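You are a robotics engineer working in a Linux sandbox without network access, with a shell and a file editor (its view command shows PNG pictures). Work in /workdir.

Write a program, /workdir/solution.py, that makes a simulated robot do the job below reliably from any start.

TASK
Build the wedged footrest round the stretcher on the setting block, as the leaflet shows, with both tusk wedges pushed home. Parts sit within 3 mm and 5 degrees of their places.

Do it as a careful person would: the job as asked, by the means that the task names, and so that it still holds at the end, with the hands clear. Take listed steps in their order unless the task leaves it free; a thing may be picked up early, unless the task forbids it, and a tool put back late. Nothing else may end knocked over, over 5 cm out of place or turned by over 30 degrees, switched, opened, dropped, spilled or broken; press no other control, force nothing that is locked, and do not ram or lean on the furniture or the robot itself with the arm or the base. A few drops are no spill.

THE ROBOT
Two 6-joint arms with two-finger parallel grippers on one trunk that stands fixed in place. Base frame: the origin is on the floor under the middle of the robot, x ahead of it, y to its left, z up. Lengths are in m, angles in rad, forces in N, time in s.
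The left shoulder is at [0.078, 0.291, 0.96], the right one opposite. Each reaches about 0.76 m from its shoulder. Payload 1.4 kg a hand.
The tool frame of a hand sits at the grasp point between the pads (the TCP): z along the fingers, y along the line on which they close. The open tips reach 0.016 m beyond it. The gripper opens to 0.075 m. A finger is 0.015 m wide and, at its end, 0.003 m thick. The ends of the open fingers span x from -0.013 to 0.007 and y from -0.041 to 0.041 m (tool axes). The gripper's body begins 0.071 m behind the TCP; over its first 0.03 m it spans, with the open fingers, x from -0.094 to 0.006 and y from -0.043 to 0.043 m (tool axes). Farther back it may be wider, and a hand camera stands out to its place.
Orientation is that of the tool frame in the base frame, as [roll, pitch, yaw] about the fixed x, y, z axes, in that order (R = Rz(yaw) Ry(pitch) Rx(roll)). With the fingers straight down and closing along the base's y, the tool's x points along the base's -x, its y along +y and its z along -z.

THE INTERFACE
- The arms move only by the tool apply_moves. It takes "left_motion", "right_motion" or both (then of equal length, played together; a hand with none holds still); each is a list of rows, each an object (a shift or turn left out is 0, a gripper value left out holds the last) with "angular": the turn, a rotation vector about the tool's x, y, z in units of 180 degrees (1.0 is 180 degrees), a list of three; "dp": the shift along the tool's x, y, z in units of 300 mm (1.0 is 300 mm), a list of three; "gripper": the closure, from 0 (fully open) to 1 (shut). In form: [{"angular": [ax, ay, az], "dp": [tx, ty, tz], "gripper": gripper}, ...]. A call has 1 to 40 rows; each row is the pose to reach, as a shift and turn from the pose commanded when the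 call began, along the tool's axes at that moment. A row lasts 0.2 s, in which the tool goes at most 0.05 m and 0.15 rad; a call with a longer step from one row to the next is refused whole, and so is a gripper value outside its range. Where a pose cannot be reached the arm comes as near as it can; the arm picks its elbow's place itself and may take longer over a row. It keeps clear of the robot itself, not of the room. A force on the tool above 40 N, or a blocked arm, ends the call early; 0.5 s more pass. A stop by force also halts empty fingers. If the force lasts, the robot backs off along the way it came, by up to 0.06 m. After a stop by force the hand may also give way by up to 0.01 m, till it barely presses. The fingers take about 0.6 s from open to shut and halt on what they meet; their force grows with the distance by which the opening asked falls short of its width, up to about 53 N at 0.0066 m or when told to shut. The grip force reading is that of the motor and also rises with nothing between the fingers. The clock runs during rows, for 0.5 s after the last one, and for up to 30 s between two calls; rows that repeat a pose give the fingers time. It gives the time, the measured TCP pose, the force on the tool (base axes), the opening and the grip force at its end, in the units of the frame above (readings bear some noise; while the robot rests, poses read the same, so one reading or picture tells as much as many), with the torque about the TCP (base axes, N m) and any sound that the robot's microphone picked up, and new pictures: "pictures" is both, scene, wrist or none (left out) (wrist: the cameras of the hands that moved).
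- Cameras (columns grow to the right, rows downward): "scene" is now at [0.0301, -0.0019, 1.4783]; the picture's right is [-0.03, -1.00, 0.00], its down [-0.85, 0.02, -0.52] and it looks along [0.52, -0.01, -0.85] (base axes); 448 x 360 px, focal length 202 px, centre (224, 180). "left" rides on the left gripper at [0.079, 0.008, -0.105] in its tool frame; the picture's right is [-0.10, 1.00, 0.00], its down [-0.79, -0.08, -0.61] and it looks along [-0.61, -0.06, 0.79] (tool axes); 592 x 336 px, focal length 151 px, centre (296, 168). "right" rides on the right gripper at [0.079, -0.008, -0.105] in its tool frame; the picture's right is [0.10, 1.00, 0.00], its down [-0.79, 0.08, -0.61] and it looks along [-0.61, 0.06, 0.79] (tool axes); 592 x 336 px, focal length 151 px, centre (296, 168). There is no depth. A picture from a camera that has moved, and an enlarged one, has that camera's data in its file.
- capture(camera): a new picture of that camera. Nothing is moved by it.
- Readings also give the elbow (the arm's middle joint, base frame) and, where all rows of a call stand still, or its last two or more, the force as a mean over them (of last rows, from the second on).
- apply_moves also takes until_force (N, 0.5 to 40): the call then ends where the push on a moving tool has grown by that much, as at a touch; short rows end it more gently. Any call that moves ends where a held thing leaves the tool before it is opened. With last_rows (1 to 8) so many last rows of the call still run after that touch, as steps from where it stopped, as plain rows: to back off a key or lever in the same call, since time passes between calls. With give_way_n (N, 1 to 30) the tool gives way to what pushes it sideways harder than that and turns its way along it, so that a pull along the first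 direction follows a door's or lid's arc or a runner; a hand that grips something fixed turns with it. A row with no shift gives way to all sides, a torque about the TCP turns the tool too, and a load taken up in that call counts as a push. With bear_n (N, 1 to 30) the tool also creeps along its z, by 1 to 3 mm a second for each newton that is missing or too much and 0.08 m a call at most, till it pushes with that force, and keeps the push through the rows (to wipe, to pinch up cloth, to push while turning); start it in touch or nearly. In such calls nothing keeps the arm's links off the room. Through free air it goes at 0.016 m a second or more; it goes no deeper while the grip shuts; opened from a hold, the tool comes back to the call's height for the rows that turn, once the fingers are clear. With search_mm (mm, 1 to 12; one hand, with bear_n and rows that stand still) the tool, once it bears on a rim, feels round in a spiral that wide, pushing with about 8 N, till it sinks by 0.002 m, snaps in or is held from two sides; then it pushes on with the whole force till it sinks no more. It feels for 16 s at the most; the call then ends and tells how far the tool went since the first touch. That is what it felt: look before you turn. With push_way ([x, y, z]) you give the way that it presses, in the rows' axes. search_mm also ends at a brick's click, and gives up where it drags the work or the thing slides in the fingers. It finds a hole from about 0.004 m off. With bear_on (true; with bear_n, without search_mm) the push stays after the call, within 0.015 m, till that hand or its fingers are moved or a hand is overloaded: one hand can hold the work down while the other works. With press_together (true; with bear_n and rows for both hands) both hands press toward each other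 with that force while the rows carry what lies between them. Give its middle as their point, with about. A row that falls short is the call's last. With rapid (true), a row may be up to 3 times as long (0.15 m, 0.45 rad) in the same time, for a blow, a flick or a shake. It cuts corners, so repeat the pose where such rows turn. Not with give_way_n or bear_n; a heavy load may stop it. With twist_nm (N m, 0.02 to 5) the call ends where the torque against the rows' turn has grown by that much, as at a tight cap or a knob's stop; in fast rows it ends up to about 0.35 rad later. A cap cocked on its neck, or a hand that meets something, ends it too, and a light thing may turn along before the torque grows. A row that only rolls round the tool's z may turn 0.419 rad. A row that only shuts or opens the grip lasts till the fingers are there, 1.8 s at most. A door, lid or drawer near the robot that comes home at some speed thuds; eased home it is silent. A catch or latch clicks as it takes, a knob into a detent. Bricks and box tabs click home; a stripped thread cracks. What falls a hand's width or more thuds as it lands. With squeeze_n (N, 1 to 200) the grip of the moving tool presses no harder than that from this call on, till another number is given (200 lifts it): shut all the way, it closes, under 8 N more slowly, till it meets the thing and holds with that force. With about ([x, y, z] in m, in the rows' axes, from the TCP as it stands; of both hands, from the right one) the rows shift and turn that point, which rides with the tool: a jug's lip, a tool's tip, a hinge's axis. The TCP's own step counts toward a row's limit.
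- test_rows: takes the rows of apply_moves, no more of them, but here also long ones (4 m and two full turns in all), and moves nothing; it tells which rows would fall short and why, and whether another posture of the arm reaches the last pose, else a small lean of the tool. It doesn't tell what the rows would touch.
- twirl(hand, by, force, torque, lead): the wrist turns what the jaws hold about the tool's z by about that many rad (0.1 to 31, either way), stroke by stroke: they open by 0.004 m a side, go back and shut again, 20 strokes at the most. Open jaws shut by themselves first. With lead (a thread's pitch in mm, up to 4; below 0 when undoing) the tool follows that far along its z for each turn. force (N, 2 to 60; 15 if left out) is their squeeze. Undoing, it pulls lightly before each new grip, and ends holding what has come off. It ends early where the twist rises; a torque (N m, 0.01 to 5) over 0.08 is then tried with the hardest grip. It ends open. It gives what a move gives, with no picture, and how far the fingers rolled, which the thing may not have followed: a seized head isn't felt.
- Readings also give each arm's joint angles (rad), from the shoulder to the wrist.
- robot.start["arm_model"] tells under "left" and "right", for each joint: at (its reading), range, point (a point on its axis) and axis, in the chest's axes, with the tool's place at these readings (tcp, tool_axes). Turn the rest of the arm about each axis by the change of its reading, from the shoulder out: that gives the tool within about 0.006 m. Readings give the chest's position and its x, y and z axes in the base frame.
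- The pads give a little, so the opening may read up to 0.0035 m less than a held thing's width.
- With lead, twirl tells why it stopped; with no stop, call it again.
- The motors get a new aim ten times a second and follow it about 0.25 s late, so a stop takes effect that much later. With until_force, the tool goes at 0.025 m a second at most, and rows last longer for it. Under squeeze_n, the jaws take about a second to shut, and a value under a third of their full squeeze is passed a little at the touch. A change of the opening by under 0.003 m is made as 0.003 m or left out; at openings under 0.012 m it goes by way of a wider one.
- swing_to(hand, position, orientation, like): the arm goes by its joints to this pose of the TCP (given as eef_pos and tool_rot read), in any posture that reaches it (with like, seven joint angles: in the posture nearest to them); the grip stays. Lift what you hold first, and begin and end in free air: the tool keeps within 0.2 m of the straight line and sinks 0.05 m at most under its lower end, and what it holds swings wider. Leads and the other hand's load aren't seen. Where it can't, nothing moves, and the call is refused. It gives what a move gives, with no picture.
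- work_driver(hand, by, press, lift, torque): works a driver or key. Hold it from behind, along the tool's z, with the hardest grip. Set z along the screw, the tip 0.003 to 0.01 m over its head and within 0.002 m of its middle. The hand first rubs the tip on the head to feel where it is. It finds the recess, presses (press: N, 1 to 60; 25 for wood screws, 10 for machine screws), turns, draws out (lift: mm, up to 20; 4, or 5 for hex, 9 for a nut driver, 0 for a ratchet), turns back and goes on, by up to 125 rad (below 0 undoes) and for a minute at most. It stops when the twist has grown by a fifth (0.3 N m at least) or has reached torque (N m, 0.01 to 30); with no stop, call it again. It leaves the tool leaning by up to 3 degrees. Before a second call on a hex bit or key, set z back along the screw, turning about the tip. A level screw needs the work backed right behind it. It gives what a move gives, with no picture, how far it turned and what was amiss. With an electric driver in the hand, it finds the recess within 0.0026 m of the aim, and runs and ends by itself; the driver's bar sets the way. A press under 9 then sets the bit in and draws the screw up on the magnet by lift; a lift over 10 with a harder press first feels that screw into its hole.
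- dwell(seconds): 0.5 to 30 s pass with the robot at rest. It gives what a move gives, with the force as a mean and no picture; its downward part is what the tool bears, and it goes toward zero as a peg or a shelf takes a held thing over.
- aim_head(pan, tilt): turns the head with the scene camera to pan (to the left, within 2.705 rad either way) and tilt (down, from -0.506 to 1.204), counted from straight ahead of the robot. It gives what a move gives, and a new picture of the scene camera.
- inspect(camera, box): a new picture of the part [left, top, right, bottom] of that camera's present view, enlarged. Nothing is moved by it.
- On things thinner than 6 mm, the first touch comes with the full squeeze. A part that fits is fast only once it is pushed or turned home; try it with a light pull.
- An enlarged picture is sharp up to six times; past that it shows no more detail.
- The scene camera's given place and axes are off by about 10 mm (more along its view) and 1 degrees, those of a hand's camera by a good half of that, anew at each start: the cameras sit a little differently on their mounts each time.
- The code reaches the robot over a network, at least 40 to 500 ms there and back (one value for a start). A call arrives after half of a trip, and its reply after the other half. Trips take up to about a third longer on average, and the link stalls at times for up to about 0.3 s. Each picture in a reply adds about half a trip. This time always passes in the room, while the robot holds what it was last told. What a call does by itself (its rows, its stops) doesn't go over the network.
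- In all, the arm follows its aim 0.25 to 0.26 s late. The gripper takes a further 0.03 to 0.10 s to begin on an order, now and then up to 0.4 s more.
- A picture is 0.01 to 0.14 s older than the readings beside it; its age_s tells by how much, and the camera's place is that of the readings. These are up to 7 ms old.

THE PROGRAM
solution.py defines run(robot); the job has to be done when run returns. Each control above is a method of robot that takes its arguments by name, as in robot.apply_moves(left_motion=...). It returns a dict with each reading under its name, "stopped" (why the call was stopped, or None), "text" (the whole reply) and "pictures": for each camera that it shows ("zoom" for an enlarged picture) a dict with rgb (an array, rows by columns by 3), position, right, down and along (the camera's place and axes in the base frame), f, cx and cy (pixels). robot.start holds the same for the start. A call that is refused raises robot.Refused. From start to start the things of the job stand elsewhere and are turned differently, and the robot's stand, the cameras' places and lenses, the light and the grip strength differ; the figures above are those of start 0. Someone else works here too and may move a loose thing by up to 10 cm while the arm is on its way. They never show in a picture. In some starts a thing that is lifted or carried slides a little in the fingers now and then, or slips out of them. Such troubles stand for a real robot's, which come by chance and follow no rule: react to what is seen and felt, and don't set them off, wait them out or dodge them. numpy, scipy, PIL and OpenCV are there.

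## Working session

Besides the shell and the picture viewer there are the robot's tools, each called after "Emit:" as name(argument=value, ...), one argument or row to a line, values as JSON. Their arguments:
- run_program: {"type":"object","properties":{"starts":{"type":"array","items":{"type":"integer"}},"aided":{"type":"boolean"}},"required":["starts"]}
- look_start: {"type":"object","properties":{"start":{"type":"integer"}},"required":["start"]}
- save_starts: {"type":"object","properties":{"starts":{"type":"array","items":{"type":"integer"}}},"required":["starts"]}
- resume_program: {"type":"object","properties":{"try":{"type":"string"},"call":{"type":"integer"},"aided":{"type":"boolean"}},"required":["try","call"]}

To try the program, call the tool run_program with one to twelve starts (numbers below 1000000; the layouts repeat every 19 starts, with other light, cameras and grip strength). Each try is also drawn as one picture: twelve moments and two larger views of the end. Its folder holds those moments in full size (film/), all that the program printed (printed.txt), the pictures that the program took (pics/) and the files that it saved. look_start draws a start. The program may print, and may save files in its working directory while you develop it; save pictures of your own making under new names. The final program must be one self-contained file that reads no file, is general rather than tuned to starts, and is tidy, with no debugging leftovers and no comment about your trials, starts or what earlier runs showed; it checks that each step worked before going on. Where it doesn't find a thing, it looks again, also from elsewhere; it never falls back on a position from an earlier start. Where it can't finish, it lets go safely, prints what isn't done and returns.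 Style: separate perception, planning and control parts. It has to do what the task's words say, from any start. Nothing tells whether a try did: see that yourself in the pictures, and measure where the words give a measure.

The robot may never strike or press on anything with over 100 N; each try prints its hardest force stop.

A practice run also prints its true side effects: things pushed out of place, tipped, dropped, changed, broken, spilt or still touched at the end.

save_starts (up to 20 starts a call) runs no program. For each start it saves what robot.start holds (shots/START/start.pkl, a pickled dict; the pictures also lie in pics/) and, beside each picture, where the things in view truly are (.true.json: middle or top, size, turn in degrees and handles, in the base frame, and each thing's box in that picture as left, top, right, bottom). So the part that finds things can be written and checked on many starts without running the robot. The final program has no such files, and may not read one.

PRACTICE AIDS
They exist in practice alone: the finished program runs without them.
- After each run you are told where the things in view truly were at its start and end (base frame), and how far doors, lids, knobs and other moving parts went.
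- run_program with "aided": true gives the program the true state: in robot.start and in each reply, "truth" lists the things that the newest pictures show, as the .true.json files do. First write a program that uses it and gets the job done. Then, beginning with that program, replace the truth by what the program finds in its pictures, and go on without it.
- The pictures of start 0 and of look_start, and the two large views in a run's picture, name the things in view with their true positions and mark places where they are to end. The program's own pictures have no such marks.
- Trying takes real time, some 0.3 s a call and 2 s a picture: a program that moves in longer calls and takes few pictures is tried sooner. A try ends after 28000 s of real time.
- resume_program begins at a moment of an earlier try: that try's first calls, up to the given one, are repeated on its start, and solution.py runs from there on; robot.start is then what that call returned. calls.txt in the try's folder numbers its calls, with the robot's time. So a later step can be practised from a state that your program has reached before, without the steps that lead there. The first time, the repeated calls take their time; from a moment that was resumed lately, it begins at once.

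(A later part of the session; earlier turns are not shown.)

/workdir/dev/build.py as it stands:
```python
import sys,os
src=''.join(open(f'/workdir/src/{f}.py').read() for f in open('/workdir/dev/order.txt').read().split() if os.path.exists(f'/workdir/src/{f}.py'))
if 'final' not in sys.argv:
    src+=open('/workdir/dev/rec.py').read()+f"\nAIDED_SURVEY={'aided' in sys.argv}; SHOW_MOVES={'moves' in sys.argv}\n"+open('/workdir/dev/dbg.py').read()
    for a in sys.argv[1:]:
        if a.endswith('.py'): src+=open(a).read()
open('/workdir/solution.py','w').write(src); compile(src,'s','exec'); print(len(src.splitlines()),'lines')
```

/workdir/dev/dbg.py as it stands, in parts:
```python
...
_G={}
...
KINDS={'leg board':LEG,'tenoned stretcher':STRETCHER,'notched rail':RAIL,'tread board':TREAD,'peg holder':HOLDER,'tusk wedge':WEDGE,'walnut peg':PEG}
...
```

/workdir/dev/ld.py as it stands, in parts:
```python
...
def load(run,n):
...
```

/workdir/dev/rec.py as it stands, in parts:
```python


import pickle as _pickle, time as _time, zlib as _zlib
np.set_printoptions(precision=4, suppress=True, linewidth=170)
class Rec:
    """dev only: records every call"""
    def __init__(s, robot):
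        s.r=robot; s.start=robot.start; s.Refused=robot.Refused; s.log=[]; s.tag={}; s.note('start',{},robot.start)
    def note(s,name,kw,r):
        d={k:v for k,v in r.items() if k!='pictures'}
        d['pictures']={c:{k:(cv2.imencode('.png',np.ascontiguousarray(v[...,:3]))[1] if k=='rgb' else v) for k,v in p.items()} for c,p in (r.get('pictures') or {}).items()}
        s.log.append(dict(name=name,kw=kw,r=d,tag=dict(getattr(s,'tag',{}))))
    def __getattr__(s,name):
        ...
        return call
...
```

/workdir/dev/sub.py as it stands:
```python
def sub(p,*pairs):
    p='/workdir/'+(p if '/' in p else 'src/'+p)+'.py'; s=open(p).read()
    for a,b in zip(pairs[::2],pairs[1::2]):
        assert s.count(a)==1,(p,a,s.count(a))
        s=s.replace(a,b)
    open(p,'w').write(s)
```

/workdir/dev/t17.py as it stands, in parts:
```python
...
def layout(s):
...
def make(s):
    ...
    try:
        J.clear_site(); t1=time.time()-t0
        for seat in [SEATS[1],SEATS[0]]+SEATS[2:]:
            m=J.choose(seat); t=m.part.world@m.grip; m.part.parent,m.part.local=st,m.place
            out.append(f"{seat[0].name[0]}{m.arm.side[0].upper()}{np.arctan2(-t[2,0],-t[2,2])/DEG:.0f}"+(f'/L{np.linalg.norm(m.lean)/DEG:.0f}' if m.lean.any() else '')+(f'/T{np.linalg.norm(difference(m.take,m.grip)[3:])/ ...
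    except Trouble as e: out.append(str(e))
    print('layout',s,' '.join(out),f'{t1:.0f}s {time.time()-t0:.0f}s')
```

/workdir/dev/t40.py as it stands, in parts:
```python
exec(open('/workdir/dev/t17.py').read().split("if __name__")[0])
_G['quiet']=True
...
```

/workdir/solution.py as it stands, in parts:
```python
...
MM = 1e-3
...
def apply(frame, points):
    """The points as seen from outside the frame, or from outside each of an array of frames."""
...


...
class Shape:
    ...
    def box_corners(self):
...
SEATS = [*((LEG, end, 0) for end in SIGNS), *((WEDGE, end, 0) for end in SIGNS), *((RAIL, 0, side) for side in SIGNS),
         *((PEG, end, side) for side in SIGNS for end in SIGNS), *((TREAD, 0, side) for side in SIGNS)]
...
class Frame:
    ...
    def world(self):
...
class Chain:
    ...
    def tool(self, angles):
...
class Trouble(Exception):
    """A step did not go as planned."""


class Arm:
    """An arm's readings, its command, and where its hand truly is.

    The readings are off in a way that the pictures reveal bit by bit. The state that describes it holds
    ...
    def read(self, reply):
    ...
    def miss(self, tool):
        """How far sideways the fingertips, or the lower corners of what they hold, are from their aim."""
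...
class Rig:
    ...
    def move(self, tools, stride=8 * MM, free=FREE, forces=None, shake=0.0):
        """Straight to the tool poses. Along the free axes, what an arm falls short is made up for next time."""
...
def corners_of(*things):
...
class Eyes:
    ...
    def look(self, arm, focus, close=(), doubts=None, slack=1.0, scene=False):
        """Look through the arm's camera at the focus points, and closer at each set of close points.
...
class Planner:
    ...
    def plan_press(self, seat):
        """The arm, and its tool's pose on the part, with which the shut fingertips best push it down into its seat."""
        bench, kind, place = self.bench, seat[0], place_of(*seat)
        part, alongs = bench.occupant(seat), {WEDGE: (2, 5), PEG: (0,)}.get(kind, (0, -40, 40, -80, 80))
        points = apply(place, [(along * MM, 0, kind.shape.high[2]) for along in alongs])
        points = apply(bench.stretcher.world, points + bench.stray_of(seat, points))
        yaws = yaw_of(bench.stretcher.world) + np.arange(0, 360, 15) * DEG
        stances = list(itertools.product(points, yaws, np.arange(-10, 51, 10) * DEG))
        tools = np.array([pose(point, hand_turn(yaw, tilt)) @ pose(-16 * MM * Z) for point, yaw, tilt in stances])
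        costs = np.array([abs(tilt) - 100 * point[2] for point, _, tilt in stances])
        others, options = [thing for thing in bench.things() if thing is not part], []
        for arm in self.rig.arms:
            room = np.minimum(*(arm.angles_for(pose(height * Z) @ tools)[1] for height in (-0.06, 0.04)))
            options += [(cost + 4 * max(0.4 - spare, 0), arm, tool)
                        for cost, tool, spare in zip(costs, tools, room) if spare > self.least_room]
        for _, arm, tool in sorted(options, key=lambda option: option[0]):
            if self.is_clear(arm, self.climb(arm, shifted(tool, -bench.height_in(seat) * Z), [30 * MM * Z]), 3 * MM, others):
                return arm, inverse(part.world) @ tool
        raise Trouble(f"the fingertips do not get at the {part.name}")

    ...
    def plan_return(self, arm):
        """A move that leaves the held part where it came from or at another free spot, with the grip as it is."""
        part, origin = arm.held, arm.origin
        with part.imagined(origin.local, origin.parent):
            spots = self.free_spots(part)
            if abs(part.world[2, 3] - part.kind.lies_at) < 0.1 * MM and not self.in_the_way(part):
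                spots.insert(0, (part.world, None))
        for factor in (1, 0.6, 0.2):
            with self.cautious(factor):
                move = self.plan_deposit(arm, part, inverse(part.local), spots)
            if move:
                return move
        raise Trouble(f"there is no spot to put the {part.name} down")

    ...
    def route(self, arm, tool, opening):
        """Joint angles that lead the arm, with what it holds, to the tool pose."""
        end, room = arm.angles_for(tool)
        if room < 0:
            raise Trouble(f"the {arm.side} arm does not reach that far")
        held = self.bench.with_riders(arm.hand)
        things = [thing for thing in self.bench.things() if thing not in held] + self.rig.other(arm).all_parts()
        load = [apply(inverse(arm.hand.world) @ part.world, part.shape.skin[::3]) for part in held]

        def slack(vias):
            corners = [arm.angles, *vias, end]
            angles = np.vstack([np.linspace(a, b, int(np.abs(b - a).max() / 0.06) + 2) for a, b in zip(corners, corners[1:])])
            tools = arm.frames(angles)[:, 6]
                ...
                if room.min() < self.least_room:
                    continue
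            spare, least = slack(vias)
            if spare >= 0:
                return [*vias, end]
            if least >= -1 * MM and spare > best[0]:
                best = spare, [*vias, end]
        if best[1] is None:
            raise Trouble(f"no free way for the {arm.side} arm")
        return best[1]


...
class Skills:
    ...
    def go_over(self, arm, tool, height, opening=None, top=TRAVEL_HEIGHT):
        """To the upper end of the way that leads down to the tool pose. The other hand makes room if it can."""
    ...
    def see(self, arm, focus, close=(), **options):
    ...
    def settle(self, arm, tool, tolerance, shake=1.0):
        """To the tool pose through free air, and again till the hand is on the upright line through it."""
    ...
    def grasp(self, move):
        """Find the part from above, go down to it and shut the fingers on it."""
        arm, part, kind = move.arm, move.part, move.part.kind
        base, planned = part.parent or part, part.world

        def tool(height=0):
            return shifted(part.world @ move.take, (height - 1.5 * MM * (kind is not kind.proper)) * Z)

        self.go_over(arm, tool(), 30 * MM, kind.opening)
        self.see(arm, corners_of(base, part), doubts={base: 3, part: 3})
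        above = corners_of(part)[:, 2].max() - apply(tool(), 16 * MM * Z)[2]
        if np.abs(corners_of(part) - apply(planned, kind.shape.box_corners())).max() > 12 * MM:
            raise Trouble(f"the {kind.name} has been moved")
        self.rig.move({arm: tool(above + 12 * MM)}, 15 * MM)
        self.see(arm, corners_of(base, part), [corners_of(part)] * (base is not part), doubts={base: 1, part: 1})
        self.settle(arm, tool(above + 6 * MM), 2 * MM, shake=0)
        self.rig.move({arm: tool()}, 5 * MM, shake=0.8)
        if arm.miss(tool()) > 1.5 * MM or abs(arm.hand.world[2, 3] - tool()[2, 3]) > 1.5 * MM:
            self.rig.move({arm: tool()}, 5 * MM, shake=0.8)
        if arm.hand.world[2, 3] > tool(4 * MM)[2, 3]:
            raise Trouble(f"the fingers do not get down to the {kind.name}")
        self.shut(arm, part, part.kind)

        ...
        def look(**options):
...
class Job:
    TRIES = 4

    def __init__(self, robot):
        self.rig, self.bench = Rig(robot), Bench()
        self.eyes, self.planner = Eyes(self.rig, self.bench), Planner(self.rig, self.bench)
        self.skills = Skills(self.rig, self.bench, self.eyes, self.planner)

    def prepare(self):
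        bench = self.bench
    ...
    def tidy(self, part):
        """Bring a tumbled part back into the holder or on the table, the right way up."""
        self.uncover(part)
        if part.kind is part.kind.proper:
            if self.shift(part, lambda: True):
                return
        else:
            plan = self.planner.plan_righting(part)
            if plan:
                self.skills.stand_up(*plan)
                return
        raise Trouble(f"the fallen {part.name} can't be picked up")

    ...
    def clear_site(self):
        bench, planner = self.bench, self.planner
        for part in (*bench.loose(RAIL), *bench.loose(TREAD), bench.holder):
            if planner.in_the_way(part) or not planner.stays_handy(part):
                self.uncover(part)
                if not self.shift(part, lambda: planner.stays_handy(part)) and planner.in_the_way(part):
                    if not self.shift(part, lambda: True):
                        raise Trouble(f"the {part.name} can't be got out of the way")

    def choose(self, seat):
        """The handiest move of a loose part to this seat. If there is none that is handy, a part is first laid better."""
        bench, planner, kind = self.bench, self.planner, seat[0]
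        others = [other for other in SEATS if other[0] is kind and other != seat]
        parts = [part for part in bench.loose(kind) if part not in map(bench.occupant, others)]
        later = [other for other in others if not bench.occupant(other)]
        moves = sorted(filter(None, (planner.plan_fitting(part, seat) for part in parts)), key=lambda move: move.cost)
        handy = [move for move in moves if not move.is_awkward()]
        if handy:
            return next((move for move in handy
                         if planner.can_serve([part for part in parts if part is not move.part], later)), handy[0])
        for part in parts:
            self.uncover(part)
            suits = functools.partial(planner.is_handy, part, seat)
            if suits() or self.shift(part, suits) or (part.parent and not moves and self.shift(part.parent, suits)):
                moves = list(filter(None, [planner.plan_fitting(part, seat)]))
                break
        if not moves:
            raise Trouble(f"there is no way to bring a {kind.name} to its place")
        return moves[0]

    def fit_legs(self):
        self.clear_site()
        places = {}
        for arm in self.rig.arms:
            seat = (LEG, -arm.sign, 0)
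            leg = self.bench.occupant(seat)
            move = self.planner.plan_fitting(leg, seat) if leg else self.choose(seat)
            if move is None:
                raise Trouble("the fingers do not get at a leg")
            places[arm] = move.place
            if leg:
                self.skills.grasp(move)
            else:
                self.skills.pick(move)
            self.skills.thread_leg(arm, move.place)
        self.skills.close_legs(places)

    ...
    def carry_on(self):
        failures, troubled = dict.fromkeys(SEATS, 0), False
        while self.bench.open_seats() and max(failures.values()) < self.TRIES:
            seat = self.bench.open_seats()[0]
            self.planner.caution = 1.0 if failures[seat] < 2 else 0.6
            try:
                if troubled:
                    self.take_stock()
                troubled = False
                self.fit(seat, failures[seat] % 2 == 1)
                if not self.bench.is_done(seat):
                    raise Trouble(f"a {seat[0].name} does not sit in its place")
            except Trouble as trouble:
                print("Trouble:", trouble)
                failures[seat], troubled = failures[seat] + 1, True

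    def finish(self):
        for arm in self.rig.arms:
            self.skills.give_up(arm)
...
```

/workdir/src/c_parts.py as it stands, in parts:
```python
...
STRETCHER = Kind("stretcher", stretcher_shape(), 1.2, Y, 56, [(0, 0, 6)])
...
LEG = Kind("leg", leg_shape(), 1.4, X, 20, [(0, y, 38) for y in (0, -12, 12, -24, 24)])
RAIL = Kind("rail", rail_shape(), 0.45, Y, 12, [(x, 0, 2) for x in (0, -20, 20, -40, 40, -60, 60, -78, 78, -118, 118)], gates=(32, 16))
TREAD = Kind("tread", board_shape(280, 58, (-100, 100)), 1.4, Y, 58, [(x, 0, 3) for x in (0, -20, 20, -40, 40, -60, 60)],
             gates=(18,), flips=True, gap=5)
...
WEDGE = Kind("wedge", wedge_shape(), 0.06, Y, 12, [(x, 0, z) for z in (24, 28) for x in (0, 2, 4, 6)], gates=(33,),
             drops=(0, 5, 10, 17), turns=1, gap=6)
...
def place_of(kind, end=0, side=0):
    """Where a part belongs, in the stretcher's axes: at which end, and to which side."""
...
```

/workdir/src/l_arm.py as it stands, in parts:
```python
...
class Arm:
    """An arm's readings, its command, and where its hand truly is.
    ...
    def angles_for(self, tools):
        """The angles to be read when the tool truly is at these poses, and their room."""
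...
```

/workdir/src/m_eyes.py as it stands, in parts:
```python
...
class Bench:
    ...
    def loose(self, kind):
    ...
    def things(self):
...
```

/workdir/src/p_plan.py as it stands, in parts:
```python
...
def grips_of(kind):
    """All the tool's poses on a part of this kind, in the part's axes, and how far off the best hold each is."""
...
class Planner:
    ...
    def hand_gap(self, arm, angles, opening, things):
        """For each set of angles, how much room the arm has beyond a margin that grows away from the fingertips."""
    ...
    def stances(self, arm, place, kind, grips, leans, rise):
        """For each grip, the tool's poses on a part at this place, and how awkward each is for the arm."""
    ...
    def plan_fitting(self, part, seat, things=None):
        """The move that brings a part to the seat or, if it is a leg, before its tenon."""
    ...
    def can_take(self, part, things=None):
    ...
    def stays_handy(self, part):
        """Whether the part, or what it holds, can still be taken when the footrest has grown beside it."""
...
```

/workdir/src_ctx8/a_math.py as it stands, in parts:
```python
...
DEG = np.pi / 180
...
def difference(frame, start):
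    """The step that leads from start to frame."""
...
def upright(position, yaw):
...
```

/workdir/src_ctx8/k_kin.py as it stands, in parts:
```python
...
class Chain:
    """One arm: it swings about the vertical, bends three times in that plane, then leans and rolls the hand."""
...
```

```bash
cd /workdir; python3 - <<'E'
exec(open('dev/sub.py').read())
sub('l_arm','''    """A step did not go as planned."""
''','''    """A step did not go as planned."""


class NoWay(Trouble):
    """A step can't be planned within the margins."""
''')
sub('p_plan','raise Trouble(f"the fingertips do not get at','raise NoWay(f"the fingertips do not get at',
 'raise Trouble(f"there is no spot to put','raise NoWay(f"there is no spot to put',
 'raise Trouble(f"the {arm.side} arm does not reach','raise NoWay(f"the {arm.side} arm does not reach',
 'raise Trouble(f"no free way','raise NoWay(f"no free way')
sub('s_job','raise Trouble(f"the fallen','raise NoWay(f"the fallen',
 'raise Trouble(f"the {part.name} can\'t be got','raise NoWay(f"the {part.name} can\'t be got',
 'raise Trouble(f"there is no way to bring','raise NoWay(f"there is no way to bring',
 'raise Trouble("the fingers do not get at a leg','raise NoWay("the fingers do not get at a leg',
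 'TRIES = 4','TRIES = 6',
'''        failures, troubled = dict.fromkeys(SEATS, 0), False
''','''        """Fill the seats in their order. After a trouble, take stock and try again, if need be with narrower margins."""
        failures, cautions, troubled = dict.fromkeys(SEATS, 0), dict.fromkeys(SEATS, 1.0), False
''',
'self.planner.caution = 1.0 if failures[seat] < 2 else 0.6','self.planner.caution = cautions[seat]',
'''                failures[seat], troubled = failures[seat] + 1, True
''','''                failures[seat], troubled = failures[seat] + 1, True
                if isinstance(trouble, NoWay):
                    cautions[seat] = max(0.65 * cautions[seat], 0.3)
''')
sub('r_skill','''        self.go_over(arm, tool(), 30 * MM, kind.opening)
        self.see(arm, corners_of(base, part), doubts={base: 3, part: 3})
        above = corners_of(part)[:, 2].max() - apply(tool(), 16 * MM * Z)[2]
        if np.abs(corners_of(part) - apply(planned, kind.shape.box_corners())).max() > 12 * MM:
            raise Trouble(f"the {kind.name} has been moved")
        self.rig.move({arm: tool(above + 12 * MM)}, 15 * MM)
        self.see(arm, corners_of(base, part), [corners_of(part)] * (base is not part), doubts={base: 1, part: 1})
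        self.settle(arm, tool(above + 6 * MM), 2 * MM, shake=0)
        self.rig.move({arm: tool()}, 5 * MM, shake=0.8)
        if arm.miss(tool()) > 1.5 * MM or abs(arm.hand.world[2, 3] - tool()[2, 3]) > 1.5 * MM:
            self.rig.move({arm: tool()}, 5 * MM, shake=0.8)
        if arm.hand.world''','''        def look(doubt, close=()):
            self.see(arm, corners_of(base, part), close, doubts={base: doubt, part: doubt})
            if np.abs(corners_of(part) - apply(planned, kind.shape.box_corners())).max() > 12 * MM:
                raise Trouble(f"the {kind.name} has been moved")

        self.go_over(arm, tool(), 30 * MM, kind.opening)
        look(3)
        above = corners_of(part)[:, 2].max() - apply(tool(), 16 * MM * Z)[2]
        self.rig.move({arm: tool(above + 12 * MM)}, 15 * MM)
        look(1, [corners_of(part)] * (base is not part))
        self.settle(arm, tool(above + 6 * MM), 2 * MM, shake=0)
        for tolerance in np.array([1.5, 2.5, 3, 3]) * MM:
            self.rig.move({arm: tool()}, 5 * MM, shake=0.8)
            if max(arm.miss(tool()), abs(arm.hand.world[2, 3] - tool()[2, 3])) < tolerance:
                break
        if arm.hand.world''')
s=open('dev/t17.py').read()
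s=s.replace('''        J.clear_site(); t1=time.time()-t0
''','''        t1=0
        def loosen(f):
            for c in (1,.65,.42,.3,.3):
                J.planner.caution=c
                try:
                    r=f()
                    if c<1: out.append(f'<<c{c}>>')
                    return r
                except NoWay as e: err=e
            raise err
        loosen(J.clear_site); t1=time.time()-t0
''').replace("m=J.choose(seat);","m=loosen(lambda:J.choose(seat));")
s=s.replace("except Trouble as e: out.append(str(e))","except Trouble as e: out.append('FAIL '+str(e))")
open('dev/t17.py','w').write(s)
E
python3 dev/build.py moves; cp solution.py /tmp/sol_a.py
(python3 -u dev/t17.py $(seq 200 237) > /tmp/p1.txt 2>&1 &) ; timeout 570 python3 -u dev/t17.py $(seq 238 275) > /tmp/p2.txt 2>&1; grep -c layout /tmp/p1.txt /tmp/p2.txt; grep -hE '<<|FAIL|Error' /tmp/p1.txt /tmp/p2.txt
```

```text
2646 lines
/tmp/p1.txt:38
/tmp/p2.txt:25
layout 227 lL10 lR10 wR40@6,28 FAIL there is no way to bring a wedge to its place 1s 12s
layout 245 lL20 lR40 wR50@4,24 wL-10@2,24 <<c0.65>> rL50/L9/T18 rR40 pR40 pL30 pR30 pL20 tL50/L6 tL30 1s 54s
layout 246 lL10 lR10 wR40@6,28 FAIL there is no way to bring a wedge to its place 1s 11s
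```

```bash
cd /workdir; sleep 120; cat /tmp/p1.txt /tmp/p2.txt | grep -E 'layout' | awk '{l=$2%19; print l, $0}' | sort -n | cut -c1-170 | awk '$1==18 || $1==6|| $1==17|| $1==12||$1==0||$1==3'; grep -c layout /tmp/p2.txt; python3 - <<'E'
import json
for t in json.load(open('/workdir/shots/18/pics/000_scene.true.json'))['things']: print(t['name'],t['centre'],t['yaw'])
E
ls -d runs/*start94 runs/*start113 runs/*start56 runs/*start37 runs/*start75 2>/dev/null
```

```text
0 layout 209 lL20 lR30 wR40@6,28 wL-10@2,24 rR50/L4 rR30 pR30 pL30 pR20 pL30 tL50/L2 tL30 1s 3s
0 layout 228 lL20 lR20 wR40@6,28 wL-10@2,24 rR50/L2 rR30 pR30 pL30 pR20 pL30 tL50/L4 tL30 1s 3s
0 layout 247 lL30 lR20 wR-20@2,24 wL-10@2,24 rR50/L4 rR30 pR30 pL30 pR20 pL30 tL50/L2 tL30 1s 3s
3 layout 212 lL40 lR20 wR-0@4,24 wL50@4,24 rR-20/L6 rR10 pR30 pR40 pR10 pR20 tR40/L4 tL50 21s 24s
3 layout 231 lL50 lR20 wR-0@4,24 wL50@4,24 rR-20/L4 rR20 pR20 pR30 pR10 pR20 tR40 tL50 13s 16s
3 layout 250 lL40 lR20 wR-0@4,24 wL50@4,24 rR50/L6 rR10 pR30 pR40 pR10 pR30 tR40/L4 tL50 27s 30s
6 layout 215 lL10 lR10 wR40@6,28 wL-0@4,24 rR20 rR10 pR10 pL10 pR10 pL10 tL30 tL10 2s 4s
6 layout 234 lL10 lR10 wR40@6,28 wL-10@6,28 rR20 rR10 pR10 pL10 pR10 pL10 tL30 tL20 1s 4s
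6 layout 253 lL10 lR10 wR40@6,28 wL-10@2,28 rR20 rR10 pR10 pL10 pR10 pL10 tL30 tL10 2s 4s
12 layout 202 lL40 lR30 wR40@6,28 wL-0@4,24 rL50/L4 rR30 pR40 pL30 pR20 pL20 tL50 tL30 2s 8s
12 layout 221 lL40 lR20 wR40@6,28 wL-20@2,24 rR50/L9 rR20 pR30 pL30 pR20 pL20 tL50/L4 tL40 2s 41s
12 layout 240 lL40 lR30 wR50@4,24 wL-0@4,24 rL40/L6 rR30 pR40 pL30 pR20 pL20 tL50 tL30 2s 5s
12 layout 259 lL40 lR20 wR40@6,28 wL-0@4,24 rL50/L4 rR30 pR30 pL30 pR20 pL20 tL50 tL30 2s 8s
17 layout 207 lL20 lR40 wR40@6,28 wL-10@2,24 rR50/L9 rR40 pR40 pL30 pR30 pL20 tL50/L4 tL30 1s 38s
17 layout 226 lL20 lR40 wR40@6,28 wL-10@2,24 rL50/L6 rR40 pR40 pL30 pR30 pL20 tL50/L4 tL30 1s 5s
17 layout 245 lL20 lR40 wR50@4,24 wL-10@2,24 <<c0.65>> rL50/L9/T18 rR40 pR40 pL30 pR30 pL20 tL50/L6 tL30 1s 54s
18 layout 208 lL10 lR10 wR-30@4,24 wL40@6,28 rR20 rR10 pR10 pL10 pR30 pL-10 tL20 tL10 1s 7s
18 layout 227 lL10 lR10 wR40@6,28 FAIL there is no way to bring a wedge to its place 1s 12s
18 layout 246 lL10 lR10 wR40@6,28 FAIL there is no way to bring a wedge to its place 1s 11s
25
leg board [0.513, 0.176, 0.8] -95.0
tusk wedge [0.216, -0.008, 0.777] -87.0
notched rail [0.381, -0.307, 0.756] 6.0
tread board [0.398, 0.266, 0.749] 3.0
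leg board [0.466, -0.206, 0.8] -54.0
tusk wedge [0.227, -0.232, 0.777] -87.0
notched rail [0.329, -0.365, 0.756] 176.0
tread board [0.322, 0.363, 0.749] 175.0
walnut peg [0.218, -0.051, 0.766] -87.0
walnut peg [0.22, -0.095, 0.766] -87.0
walnut peg [0.222, -0.139, 0.766] -87.0
walnut peg [0.225, -0.183, 0.766] -87.0
peg holder [0.221, -0.117, 0.749] -87.0
tenoned stretcher [0.401, 0.0, 0.799] -90.0
leaflet [0.646, -0.217, 0.873] -89.0
runs/020_start94
runs/021_start94
runs/025_start113
```

```bash
cd /workdir; cat > dev/t41.py <<'E'
exec(open('/workdir/dev/t17.py').read().split("if __name__")[0])
_G['quiet']=True
for s in map(int,sys.argv[1:]):
    J=make(s%19); b=J.bench; st=b.stretcher; P=J.planner; rng=np.random.default_rng(s)
    for a in J.rig.arms: a.state=a.state+0.8*rng.standard_normal(17)*Arm.STATE_SPREAD; print(a.side,np.round(a.state[6:9]*1e3),np.round(a.state[:6]/DEG,1))
    print('stays handy',P.stays_handy(b.holder),'take holder',P.can_take(b.holder))
    J.clear_site()
    for seat in [SEATS[1],SEATS[0],SEATS[2]]:
        m=J.choose(seat); m.part.parent,m.part.local=st,m.place
    for w in b.loose(WEDGE):
        print(np.round(w.world[:3,3],3),'take',P.can_take(w),'fit',P.plan_fitting(w,SEATS[3]), 'holder',P.can_take(b.holder))
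        seat=SEATS[3]; goal=st.world@place_of(*seat); grips,_=grips_of(WEDGE); others=[t for t in b.things() if t is not w]
        for arm in J.rig.arms:
            tk,tc=P.stances(arm,w.world,WEDGE,grips,(0,),0.03); gv,gc=P.stances(arm,goal,WEDGE,grips,(0,),0.045)
            for i in range(len(grips)):
                if i//38 not in (2,7): continue
                a=arm.angles_for(tk[i,0])[0][None]; g=arm.angles_for(gv[i,0])[0][None]
                if np.isfinite(tc[i,0]) or np.isfinite(gc[i,0]): print(arm.side,i//38,'flip',i%38//19,'tilt',(i%19-9)*10,'take',round(tc[i,0],1),round(P.hand_gap(arm,a,WEDGE.opening,b.things())[0]*1e3),round(P.hand_gap(arm,a,WEDGE.opening,[])[0]*1e3),'give',round(gc[i,0],1),round(P.hand_gap(arm,g,0.018,others)[0]*1e3))
E
python3 dev/t41.py 227 | awk 'NR<5 || ($2==7 && ($8!="inf"))'
```

```text
left [13. 12. -2.] [ 1.8  0.7 -0.5  2.4 -2.2  2.6]
right [ 3.  1. -1.] [ 0.8  0.7  0.5 -1.8 -1.7  3.8]
stays handy True take holder False
[ 0.227 -0.231  0.777] take True fit None holder False
left 7 flip 0 tilt 30 take 0.4 -5 -5 give inf -6
left 7 flip 0 tilt 40 take 0.5 -7 -7 give inf -11
left 7 flip 0 tilt 50 take 0.7 -7 -7 give inf -11
left 7 flip 0 tilt 60 take 0.9 -15 -15 give inf -12
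left 7 flip 0 tilt 70 take 1.0 -18 -18 give inf -25
right 7 flip 0 tilt -70 take 1.4 -11 -6 give inf -12
right 7 flip 0 tilt -60 take 1.2 -11 11 give inf -8
right 7 flip 0 tilt -50 take 1.0 -1 16 give inf -14
right 7 flip 0 tilt -40 take 0.9 5 17 give inf -13
right 7 flip 0 tilt -30 take 0.7 5 17 give inf -13
right 7 flip 0 tilt -20 take 0.6 5 16 give inf -10
right 7 flip 0 tilt -10 take 0.5 5 18 give inf -11
right 7 flip 0 tilt 0 take 0.3 5 20 give inf -12
right 7 flip 0 tilt 10 take 0.3 5 21 give inf -11
right 7 flip 0 tilt 20 take 1.2 5 22 give inf -3
right 7 flip 1 tilt -70 take 2.5 -13 -6 give inf -27
right 7 flip 1 tilt -60 take 1.8 -7 11 give inf -16
right 7 flip 1 tilt -50 take 1.1 1 11 give inf -12
right 7 flip 1 tilt -40 take 0.9 5 11 give inf -12
right 7 flip 1 tilt -30 take 0.7 5 10 give inf -12
right 7 flip 1 tilt -20 take 0.5 5 10 give inf -11
right 7 flip 1 tilt -10 take 0.3 5 10 give inf -11
right 7 flip 1 tilt 0 take 0.2 5 14 give inf -11
right 7 flip 1 tilt 10 take 0.0 5 21 give inf -12
right 7 flip 1 tilt 20 take 0.3 5 21 give inf -12
right 7 flip 1 tilt 30 take 0.5 5 20 give inf 1
right 7 flip 1 tilt 40 take 1.2 5 19 give inf 4
```

```bash
cd /workdir; cat > dev/mkreal.py <<'E'
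exec(open('/workdir/dev/ld.py').read())
import glob
out=[]
for d in sorted(glob.glob('/workdir/runs/02[0-9]_start*')+glob.glob('/workdir/runs/0[3-9][0-9]_start*')):
    try: S=pickle.load(open(d+'/states.pkl','rb'))
    except Exception: continue
    s=int(d.split('start')[1])
    if len(S)<6 or any(o['start']==s for o in out): continue
    T=layout(s%19); est=np.array([S[0]['parts'][i][0][:3,3] for i in (0,2,3,4,5,6,7)])
    tru=np.array([t['centre'] for t in T if KINDS.get(t['name']) in (STRETCHER,LEG,RAIL,TREAD)])
    m=np.linalg.norm(est[:,None]-tru,axis=2); tru=tru[m.argmin(1)]; ok=m.min(1)<0.04; a,b=tru[ok,:2],est[ok,:2]
    a0,b0=a-a.mean(0),b-b.mean(0); th=np.arctan2((a0[:,0]*b0[:,1]-a0[:,1]*b0[:,0]).sum(),(a0*b0).sum()); W=upright((0,0,0),th); W[:2,3]=b.mean(0)-W[:2,:2]@a.mean(0)
    st=dict(pickle.load(open(d+'/log.pkl','rb'))[0]['r']); st['pictures']={k:dict(p,rgb=None) for k,p in st['pictures'].items()}
    out.append(dict(start=s,W=W,st=st,arms=[(a['state'],a['mount']) for a in S[min(5,len(S)-1)]['arms']]))
    print(s,np.round(W[:2,3]*1e3),round(th/DEG,1),[np.round(a[0][6:8]*1e3-W[:2,3]*1e3) for a in out[-1]['arms']])
pickle.dump(out,open('/workdir/dev/real.pkl','wb')); print(len(out))
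E
python3 dev/mkreal.py | tail -12
cat > dev/t42.py <<'E'
"""offline planner with arm errors of real runs: t42.py layouts first last"""
exec(open('/workdir/dev/t17.py').read().split("if __name__")[0])
_G['quiet']=True; REAL=pickle.load(open('/workdir/dev/real.pkl','rb'))
def real(l,i):
    R=REAL[i]; J=make(l); b=J.bench; W=R['W']
    for p in [*b.parts,b.block,*b.leaflets]:
        if p.parent is None: p.local=W@p.local
    b.holder_home=b.holder.world
    for a,(state,mount) in zip(J.rig.arms,R['arms']): a.chain=Chain(R['st'],a.side); a.state=state; a.camera.local=mount
    return J
def dry(J):
    b=J.bench; out=[]
    def loosen(f):
        for c in (1,.65,.42,.3,.3):
            J.planner.caution=c
            try:
                r=f()
                if c<1: out.append(f'<<c{c}>>')
                return r
            except NoWay as e: err=e
        raise err
    try:
        loosen(J.clear_site)
        for seat in [SEATS[1],SEATS[0]]+SEATS[2:]:
            m=loosen(lambda:J.choose(seat)); t=m.part.world@m.grip; m.part.parent,m.part.local=b.stretcher,m.place
            out.append(f"{seat[0].name[0]}{m.arm.side[0].upper()}{np.arctan2(-t[2,0],-t[2,2])/DEG:.0f}"+(f'/L{np.linalg.norm(m.lean)/DEG:.0f}' if m.lean.any() else '')+(f'/T{np.linalg.norm(difference(m.take,m.grip)[3:])/DEG:.0f}' if np.abs(m.take-m.grip).max()>0.01 else '')+('*' if len(m.way_out)>1 else '')+(f'/D{m.drop*1e3:.0f}' if m.drop else ''))
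    except Trouble as e: out.append('FAIL '+str(e))
    return ' '.join(out)
if __name__=='__main__':
  for l in map(int,sys.argv[1].split(',')):
    for i in range(int(sys.argv[2]),min(len(REAL),int(sys.argv[3]))):
        t0=time.time(); print('layout',l,'real',i,dry(real(l,i)),f'{time.time()-t0:.0f}s')
E
(python3 -u dev/t42.py 18 0 60 > /tmp/p1.txt 2>&1 &) ; timeout 400 python3 -u dev/t42.py 6 0 60 > /tmp/p2.txt 2>&1; grep -c layout /tmp/p1.txt /tmp/p2.txt; grep -hE '<<|FAIL|Error' /tmp/p1.txt /tmp/p2.txt
```

```text
117 [2. 7.] -1.0 [array([ 8., -1.]), array([ 1., -3.])]
118 [-6. -6.] 0.7 [array([ 8., -2.]), array([15.,  3.])]
119 [ 8. -7.] -0.4 [array([13., -2.]), array([-13.,   0.])]
120 [-6. -2.] 0.4 [array([-5.,  2.]), array([-6., -2.])]
121 [-2.  6.] -0.2 [array([ 7., -4.]), array([-4.,  3.])]
122 [11. -3.] 1.1 [array([-9.,  6.]), array([-1.,  1.])]
123 [-4. 18.] -0.7 [array([-4., -0.]), array([ 9., -2.])]
124 [ -9. -12.] 0.0 [array([4., 2.]), array([ 2., -2.])]
125 [19.  3.] 0.4 [array([-8.,  5.]), array([11., -2.])]
126 [-2.  3.] 0.7 [array([-8.,  3.]), array([-0., -1.])]
127 [2. 2.] 0.3 [array([-1.,  1.]), array([2., 0.])]
30
/tmp/p1.txt:30
/tmp/p2.txt:30
layout 6 real 4 lL10 lR10 wR40 <<c0.65>> wL-30 rR20 rR10 pR10 pL10 pR10 pL10 tL30 tL10 8s
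layout 6 real 11 lL10 lR10 wR40 <<c0.65>> wL-30 rR20 rR10 pR10 pL10 pR10 pL10 tL30 tL10 8s
layout 6 real 23 lL10 lR10 wR40 <<c0.65>> wL-30 rR20 rR10 pR10 pL10 pR10 pL10 tL30 tL10 7s
```

```bash
cd /workdir; (OMP_NUM_THREADS=1 nice python3 -u dev/t42.py 12,17,0,3,7,1,2,4,5,8,9,10,11,13,14,15,16 0 30 > /tmp/p3.txt 2>&1 &); sleep 2; echo started
```

```text
started
```

Emit:
run_program(
  starts=[128,129,130,131,132,133,134,135],
  aided=true,
)

```text
start 128: the program ran to its end; ended at 777 s after 388 calls; force stops 0; side effects: none; picture: runs/030_start128/film.png
truly, at the start (base frame, m): leg board middle [0.599, 0.147, 0.8], turned -84.0 degrees; tusk wedge middle [0.348, 0.065, 0.777], turned -91.0 degrees; notched rail middle [0.454, 0.012, 0.756], turned 95.0 degrees; tread board middle [0.449, 0.229, 0.749], turned 3.0 degrees; leg board middle [0.508, -0.287, 0.8], turned -57.0 degrees; tusk wedge middle [0.342, -0.159, 0.777], turned -91.0 degrees; notched rail middle [0.509, -0.391, 0.756], turned 1.0 degrees; tread board middle [0.484, 0.32, 0.749], turned -5.0 degrees; walnut peg middle [0.347, 0.022, 0.766], turned -91.0 degrees; walnut peg middle [0.346, -0.022, 0.766], turned -91.0 degrees; walnut peg middle [0.345, -0.066, 0.766], turned -91.0 degrees; walnut peg middle [0.343, -0.11, 0.766], turned -91.0 degrees; peg holder middle [0.345, -0.044, 0.749], turned -91.0 degrees; tenoned stretcher middle [0.551, -0.05, 0.799], turned -90.0 degrees
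truly, at the end (base frame, m): leg board middle [0.552, 0.048, 0.8], turned -90.0 degrees; tusk wedge middle [0.552, 0.066, 0.805], turned 90.0 degrees; notched rail middle [0.454, 0.012, 0.756], turned 95.0 degrees; tread board middle [0.449, 0.229, 0.749], turned 3.0 degrees; leg board middle [0.552, -0.152, 0.8], turned -90.0 degrees; tusk wedge middle [0.551, -0.169, 0.805], turned -90.0 degrees; notched rail middle [0.684, -0.052, 0.746], turned 76.0 degrees; tread board middle [0.484, 0.32, 0.749], turned -5.0 degrees; walnut peg middle [0.347, 0.022, 0.766], turned -92.0 degrees; walnut peg middle [0.345, -0.022, 0.766], turned -92.0 degrees; walnut peg middle [0.344, -0.066, 0.766], turned -92.0 degrees; walnut peg middle [0.342, -0.11, 0.766], turned -92.0 degrees; star knob middle [0.446, -0.61, 0.752], turned 90.0 degrees; seat slat middle [0.499, -0.683, 0.75], turned 1.0 degrees; star knob middle [0.526, -0.61, 0.752], turned 90.0 degrees

start 129: the program ran to its end; ended at 687 s after 429 calls; force stops 0; side effects: none; picture: runs/030_start129/film.png
truly, at the start (base frame, m): leg board middle [0.519, 0.177, 0.8], turned -89.0 degrees; tusk wedge middle [0.332, 0.007, 0.777], turned -91.0 degrees; notched rail middle [0.35, -0.447, 0.756], turned -18.0 degrees; tread board middle [0.381, 0.265, 0.749], turned -175.0 degrees; leg board middle [0.464, -0.258, 0.8], turned -84.0 degrees; tusk wedge middle [0.328, -0.217, 0.777], turned -91.0 degrees; notched rail middle [0.431, -0.331, 0.756], turned -12.0 degrees; tread board middle [0.436, 0.366, 0.749], turned -5.0 degrees; walnut peg middle [0.331, -0.036, 0.766], turned -91.0 degrees; walnut peg middle [0.331, -0.08, 0.766], turned -91.0 degrees; walnut peg middle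 [0.33, -0.124, 0.766], turned -91.0 degrees; walnut peg middle [0.329, -0.168, 0.766], turned -91.0 degrees; peg holder middle [0.33, -0.102, 0.749], turned -91.0 degrees; tenoned stretcher middle [0.451, -0.05, 0.799], turned -90.0 degrees
truly, at the end (base frame, m): leg board middle [0.451, 0.051, 0.8], turned -90.0 degrees; tusk wedge middle [0.451, 0.069, 0.805], turned 90.0 degrees; notched rail middle [0.4, -0.05, 0.844], turned 90.0 degrees; tread board middle [0.417, -0.05, 0.869], turned 90.0 degrees; leg board middle [0.452, -0.149, 0.8], turned -90.0 degrees; tusk wedge middle [0.452, -0.167, 0.805], turned -90.0 degrees; notched rail middle [0.504, -0.049, 0.844], turned 90.0 degrees; tread board middle [0.486, -0.05, 0.869], turned -90.0 degrees; walnut peg middle [0.487, -0.149, 0.858], turned 172.0 degrees; walnut peg middle [0.486, 0.051, 0.858], turned -146.0 degrees; walnut peg middle [0.417, -0.149, 0.858], turned 146.0 degrees; walnut peg middle [0.416, 0.05, 0.858], turned -122.0 degrees; star knob middle [0.346, -0.61, 0.752], turned 90.0 degrees; seat slat middle [0.399, -0.683, 0.75], turned 1.0 degrees; star knob middle [0.426, -0.61, 0.752], turned 90.0 degrees; seat slat middle [0.396, -0.754, 0.75], turned 0.0 degrees

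start 130: the program ran to its end; ended at 901 s after 492 calls; force stops 0; side effects: none; picture: runs/030_start130/film.png
truly, at the start (base frame, m): leg board middle [0.453, 0.077, 0.8], turned -96.0 degrees; tusk wedge middle [0.322, 0.099, 0.777], turned -85.0 degrees; notched rail middle [0.474, -0.416, 0.756], turned -2.0 degrees; tread board middle [0.377, 0.181, 0.749], turned -2.0 degrees; leg board middle [0.338, -0.304, 0.8], turned -73.0 degrees; tusk wedge middle [0.341, -0.124, 0.777], turned -85.0 degrees; notched rail middle [0.406, -0.225, 0.756], turned 12.0 degrees; tread board middle [0.378, 0.268, 0.749], turned -2.0 degrees; walnut peg middle [0.326, 0.056, 0.766], turned -85.0 degrees; walnut peg middle [0.329, 0.012, 0.766], turned -85.0 degrees; walnut peg middle [0.333, -0.031, 0.766], turned -85.0 degrees; walnut peg middle [0.337, -0.075, 0.766], turned -85.0 degrees; tenoned stretcher middle [0.451, -0.1, 0.799], turned -90.0 degrees; peg holder middle [0.331, -0.01, 0.749], turned -85.0 degrees
truly, at the end (base frame, m): leg board middle [0.452, 0.0, 0.8], turned -90.0 degrees; tusk wedge middle [0.451, 0.018, 0.805], turned 90.0 degrees; notched rail middle [0.504, -0.1, 0.844], turned 90.0 degrees; tread board middle [0.487, -0.099, 0.869], turned 90.0 degrees; leg board middle [0.451, -0.199, 0.8], turned -90.0 degrees; tusk wedge middle [0.451, -0.217, 0.805], turned -90.0 degrees; notched rail middle [0.4, -0.099, 0.844], turned 90.0 degrees; tread board middle [0.417, -0.099, 0.869], turned -90.0 degrees; walnut peg middle [0.487, -0.199, 0.858], turned -124.0 degrees; walnut peg middle [0.417, 0.0, 0.858], turned -36.0 degrees; walnut peg middle [0.416, -0.199, 0.858], turned 95.0 degrees; walnut peg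 middle [0.487, 0.001, 0.858], turned -124.0 degrees; star knob middle [0.346, -0.66, 0.752], turned 90.0 degrees; star knob middle [0.426, -0.66, 0.752], turned 90.0 degrees; seat slat middle [0.399, -0.733, 0.75], turned 1.0 degrees; seat slat middle [0.396, -0.804, 0.75], turned 0.0 degrees

start 131: the program ran to its end; ended at 1151 s after 620 calls; force stops 1, the hardest at 42 N; side effects: none; picture: runs/030_start131/film.png
truly, at the start (base frame, m): leg board middle [0.553, 0.276, 0.8], turned -85.0 degrees; tusk wedge middle [0.361, 0.276, 0.777], turned -94.0 degrees; notched rail middle [0.536, -0.221, 0.756], turned -180.0 degrees; tread board middle [0.532, 0.389, 0.749], turned 15.0 degrees; leg board middle [0.618, -0.077, 0.8], turned -98.0 degrees; tusk wedge middle [0.347, 0.052, 0.777], turned -94.0 degrees; notched rail middle [0.5, -0.364, 0.756], turned 11.0 degrees; tread board middle [0.505, 0.529, 0.749], turned -5.0 degrees; walnut peg middle [0.358, 0.233, 0.766], turned -94.0 degrees; walnut peg middle [0.356, 0.189, 0.766], turned -94.0 degrees; walnut peg middle [0.353, 0.145, 0.766], turned -94.0 degrees; walnut peg middle [0.35, 0.101, 0.766], turned -94.0 degrees; peg holder middle [0.354, 0.167, 0.749], turned -94.0 degrees; tenoned stretcher middle [0.551, 0.1, 0.799], turned -90.0 degrees
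truly, at the end (base frame, m): leg board middle [0.551, 0.201, 0.8], turned -90.0 degrees; tusk wedge middle [0.551, 0.219, 0.805], turned 90.0 degrees; notched rail middle [0.604, 0.101, 0.844], turned 90.0 degrees; tread board middle [0.587, 0.101, 0.869], turned -90.0 degrees; leg board middle [0.552, 0.001, 0.8], turned -90.0 degrees; tusk wedge middle [0.552, -0.017, 0.805], turned -90.0 degrees; notched rail middle [0.5, 0.101, 0.844], turned 90.0 degrees; tread board middle [0.518, 0.101, 0.869], turned -90.0 degrees; walnut peg middle [0.517, 0.001, 0.858], turned -34.0 degrees; walnut peg middle [0.587, 0.201, 0.858], turned -11.0 degrees; walnut peg middle [0.517, 0.201, 0.858], turned 169.0 degrees; walnut peg middle [0.587, 0.001, 0.858], turned -34.0 degrees; star knob middle [0.446, -0.46, 0.752], turned 90.0 degrees; seat slat middle [0.496, -0.604, 0.75], turned 0.0 degrees; seat slat middle [0.499, -0.533, 0.75], turned 1.0 degrees

start 132: the program ran to its end; ended at 705 s after 433 calls; force stops 0; side effects: none; picture: runs/030_start132/film.png
truly, at the start (base frame, m): leg board middle [0.513, 0.176, 0.8], turned -95.0 degrees; tusk wedge middle [0.216, -0.008, 0.777], turned -87.0 degrees; notched rail middle [0.381, -0.307, 0.756], turned 6.0 degrees; tread board middle [0.398, 0.266, 0.749], turned 3.0 degrees; leg board middle [0.466, -0.206, 0.8], turned -54.0 degrees; tusk wedge middle [0.227, -0.232, 0.777], turned -87.0 degrees; notched rail middle [0.329, -0.365, 0.756], turned 176.0 degrees; tread board middle [0.322, 0.363, 0.749], turned 175.0 degrees; walnut peg middle [0.218, -0.051, 0.766], turned -87.0 degrees; walnut peg middle [0.22, -0.095, 0.766], turned -87.0 degrees; walnut peg middle [0.222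, -0.139, 0.766], turned -87.0 degrees; walnut peg middle [0.225, -0.183, 0.766], turned -87.0 degrees; peg holder middle [0.221, -0.117, 0.749], turned -87.0 degrees; tenoned stretcher middle [0.401, 0.0, 0.799], turned -90.0 degrees; leaflet middle [0.646, -0.217, 0.873], turned -89.0 degrees
truly, at the end (base frame, m): leg board middle [0.402, 0.099, 0.8], turned -91.0 degrees; tusk wedge middle [0.402, 0.117, 0.805], turned 89.0 degrees; notched rail middle [0.349, 0.0, 0.844], turned 89.0 degrees; tread board middle [0.435, -0.002, 0.869], turned -91.0 degrees; leg board middle [0.399, -0.1, 0.8], turned -91.0 degrees; tusk wedge middle [0.4, -0.118, 0.805], turned -91.0 degrees; notched rail middle [0.453, -0.001, 0.844], turned -91.0 degrees; tread board middle [0.365, 0.0, 0.869], turned 89.0 degrees; walnut peg middle [0.364, -0.1, 0.858], turned -147.0 degrees; walnut peg middle [0.367, 0.1, 0.858], turned -84.0 degrees; walnut peg middle [0.437, 0.099, 0.858], turned -57.0 degrees; walnut peg middle [0.434, -0.101, 0.858], turned -124.0 degrees; star knob middle [0.296, -0.56, 0.752], turned 90.0 degrees; seat slat middle [0.349, -0.633, 0.75], turned 1.0 degrees; star knob middle [0.376, -0.56, 0.752], turned 90.0 degrees; seat slat middle [0.346, -0.704, 0.75], turned 0.0 degrees

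start 133: the program ran to its end; ended at 1027 s after 641 calls; force stops 0; side effects: none; picture: runs/030_start133/film.png
truly, at the start (base frame, m): leg board middle [0.512, 0.18, 0.8], turned -86.0 degrees; tusk wedge middle [0.395, 0.027, 0.777], turned -81.0 degrees; notched rail middle [0.507, -0.302, 0.756], turned 4.0 degrees; tread board middle [0.503, 0.277, 0.749], turned -5.0 degrees; leg board middle [0.6, -0.232, 0.8], turned -74.0 degrees; tusk wedge middle [0.43, -0.194, 0.777], turned -81.0 degrees; notched rail middle [0.499, -0.423, 0.756], turned 148.0 degrees; tread board middle [0.491, 0.414, 0.749], turned -4.0 degrees; walnut peg middle [0.401, -0.015, 0.766], turned -81.0 degrees; walnut peg middle [0.409, -0.059, 0.766], turned -81.0 degrees; walnut peg middle [0.416, -0.102, 0.766], turned -81.0 degrees; walnut peg middle [0.423, -0.145, 0.766], turned -81.0 degrees; peg holder middle [0.412, -0.08, 0.749], turned -81.0 degrees; tenoned stretcher middle [0.551, 0.0, 0.799], turned -90.0 degrees
truly, at the end (base frame, m): leg board middle [0.552, 0.101, 0.8], turned -91.0 degrees; tusk wedge middle [0.552, 0.119, 0.806], turned 89.0 degrees; notched rail middle [0.499, 0.002, 0.844], turned 89.0 degrees; tread board middle [0.516, 0.001, 0.869], turned -91.0 degrees; leg board middle [0.55, -0.099, 0.8], turned -91.0 degrees; tusk wedge middle [0.55, -0.117, 0.806], turned -91.0 degrees; notched rail middle [0.603, 0.001, 0.844], turned -91.0 degrees; tread board middle [0.585, 0.001, 0.869], turned -91.0 degrees; walnut peg middle [0.517, 0.101, 0.858], turned -101.0 degrees; walnut peg middle [0.587, 0.101, 0.858], turned -102.0 degrees; walnut peg middle [0.584, -0.099, 0.858], turned -12.0 degrees; walnut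 peg middle [0.515, -0.099, 0.858], turned -35.0 degrees; star knob middle [0.446, -0.56, 0.752], turned 90.0 degrees; seat slat middle [0.499, -0.633, 0.75], turned 1.0 degrees; star knob middle [0.526, -0.56, 0.752], turned 90.0 degrees

start 134: the program ran to its end; ended at 916 s after 466 calls; force stops 0; side effects: none; picture: runs/030_start134/film.png
truly, at the start (base frame, m): leg board middle [0.429, 0.239, 0.8], turned -106.0 degrees; tusk wedge middle [0.338, 0.046, 0.777], turned -95.0 degrees; notched rail middle [0.359, -0.359, 0.756], turned 162.0 degrees; tread board middle [0.41, 0.337, 0.749], turned -3.0 degrees; leg board middle [0.473, -0.19, 0.8], turned -69.0 degrees; tusk wedge middle [0.32, -0.177, 0.777], turned -95.0 degrees; notched rail middle [0.344, -0.264, 0.756], turned 8.0 degrees; tread board middle [0.375, 0.437, 0.749], turned 8.0 degrees; walnut peg middle [0.335, 0.003, 0.766], turned -95.0 degrees; walnut peg middle [0.331, -0.041, 0.766], turned -95.0 degrees; walnut peg middle [0.327, -0.085, 0.766], turned -95.0 degrees; walnut peg middle [0.324, -0.129, 0.766], turned -95.0 degrees; peg holder middle [0.329, -0.063, 0.749], turned -95.0 degrees; tenoned stretcher middle [0.451, 0.05, 0.799], turned -90.0 degrees
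truly, at the end (base frame, m): leg board middle [0.452, 0.15, 0.8], turned -90.0 degrees; tusk wedge middle [0.452, 0.168, 0.805], turned 90.0 degrees; notched rail middle [0.503, 0.05, 0.844], turned -91.0 degrees; tread board middle [0.486, 0.05, 0.869], turned -91.0 degrees; leg board middle [0.45, -0.049, 0.8], turned -90.0 degrees; tusk wedge middle [0.45, -0.067, 0.805], turned -90.0 degrees; notched rail middle [0.399, 0.051, 0.844], turned 89.0 degrees; tread board middle [0.416, 0.051, 0.869], turned -90.0 degrees; walnut peg middle [0.487, 0.15, 0.858], turned 34.0 degrees; walnut peg middle [0.415, -0.049, 0.858], turned 179.0 degrees; walnut peg middle [0.485, -0.05, 0.858], turned -60.0 degrees; walnut peg middle [0.417, 0.151, 0.858], turned -134.0 degrees; star knob middle [0.346, -0.51, 0.752], turned 90.0 degrees; seat slat middle [0.399, -0.583, 0.75], turned 1.0 degrees; star knob middle [0.426, -0.51, 0.752], turned 90.0 degrees; seat slat middle [0.396, -0.654, 0.75], turned 0.0 degrees

start 135: the program ran to its end; ended at 767 s after 388 calls; force stops 0; side effects: none; picture: runs/030_start135/film.png
truly, at the start (base frame, m): leg board middle [0.297, 0.305, 0.8], turned -84.0 degrees; tusk wedge middle [0.276, 0.199, 0.777], turned -78.0 degrees; notched rail middle [0.343, -0.167, 0.756], turned 8.0 degrees; tread board middle [0.315, 0.37, 0.749], turned -1.0 degrees; leg board middle [0.448, -0.079, 0.8], turned -99.0 degrees; tusk wedge middle [0.321, -0.02, 0.777], turned -78.0 degrees; notched rail middle [0.477, -0.232, 0.756], turned -1.0 degrees; tread board middle [0.399, 0.516, 0.749], turned 4.0 degrees; walnut peg middle [0.285, 0.157, 0.766], turned -78.0 degrees; walnut peg middle [0.294, 0.114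, 0.766], turned -78.0 degrees; walnut peg middle [0.303, 0.071, 0.766], turned -78.0 degrees; walnut peg middle [0.312, 0.028, 0.766], turned -78.0 degrees; tenoned stretcher middle [0.401, 0.1, 0.799], turned -90.0 degrees; star knob middle [0.296, -0.46, 0.752], turned 90.0 degrees; peg holder middle [0.298, 0.092, 0.749], turned -78.0 degrees; star knob middle [0.376, -0.46, 0.752], turned 90.0 degrees
truly, at the end (base frame, m): leg board middle [0.402, 0.2, 0.8], turned -90.0 degrees; tusk wedge middle [0.402, 0.218, 0.805], turned 90.0 degrees; notched rail middle [0.453, 0.1, 0.844], turned -90.0 degrees; tread board middle [0.315, 0.37, 0.749], turned -1.0 degrees; leg board middle [0.4, 0.0, 0.8], turned -90.0 degrees; tusk wedge middle [0.4, -0.018, 0.805], turned -90.0 degrees; notched rail middle [0.349, 0.101, 0.844], turned 90.0 degrees; tread board middle [0.399, 0.516, 0.749], turned 4.0 degrees; walnut peg middle [0.293, 0.158, 0.766], turned -91.0 degrees; walnut peg middle [0.293, 0.113, 0.766], turned -91.0 degrees; walnut peg middle [0.293, 0.069, 0.766], turned -91.0 degrees; walnut peg middle [0.292, 0.026, 0.766], turned -90.0 degrees; star knob middle [0.296, -0.46, 0.752], turned 90.0 degrees; seat slat middle [0.349, -0.533, 0.75], turned 0.0 degrees; seat slat middle [0.346, -0.604, 0.75], turned 0.0 degrees; star knob middle [0.376, -0.46, 0.752], turned 90.0 degrees
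```

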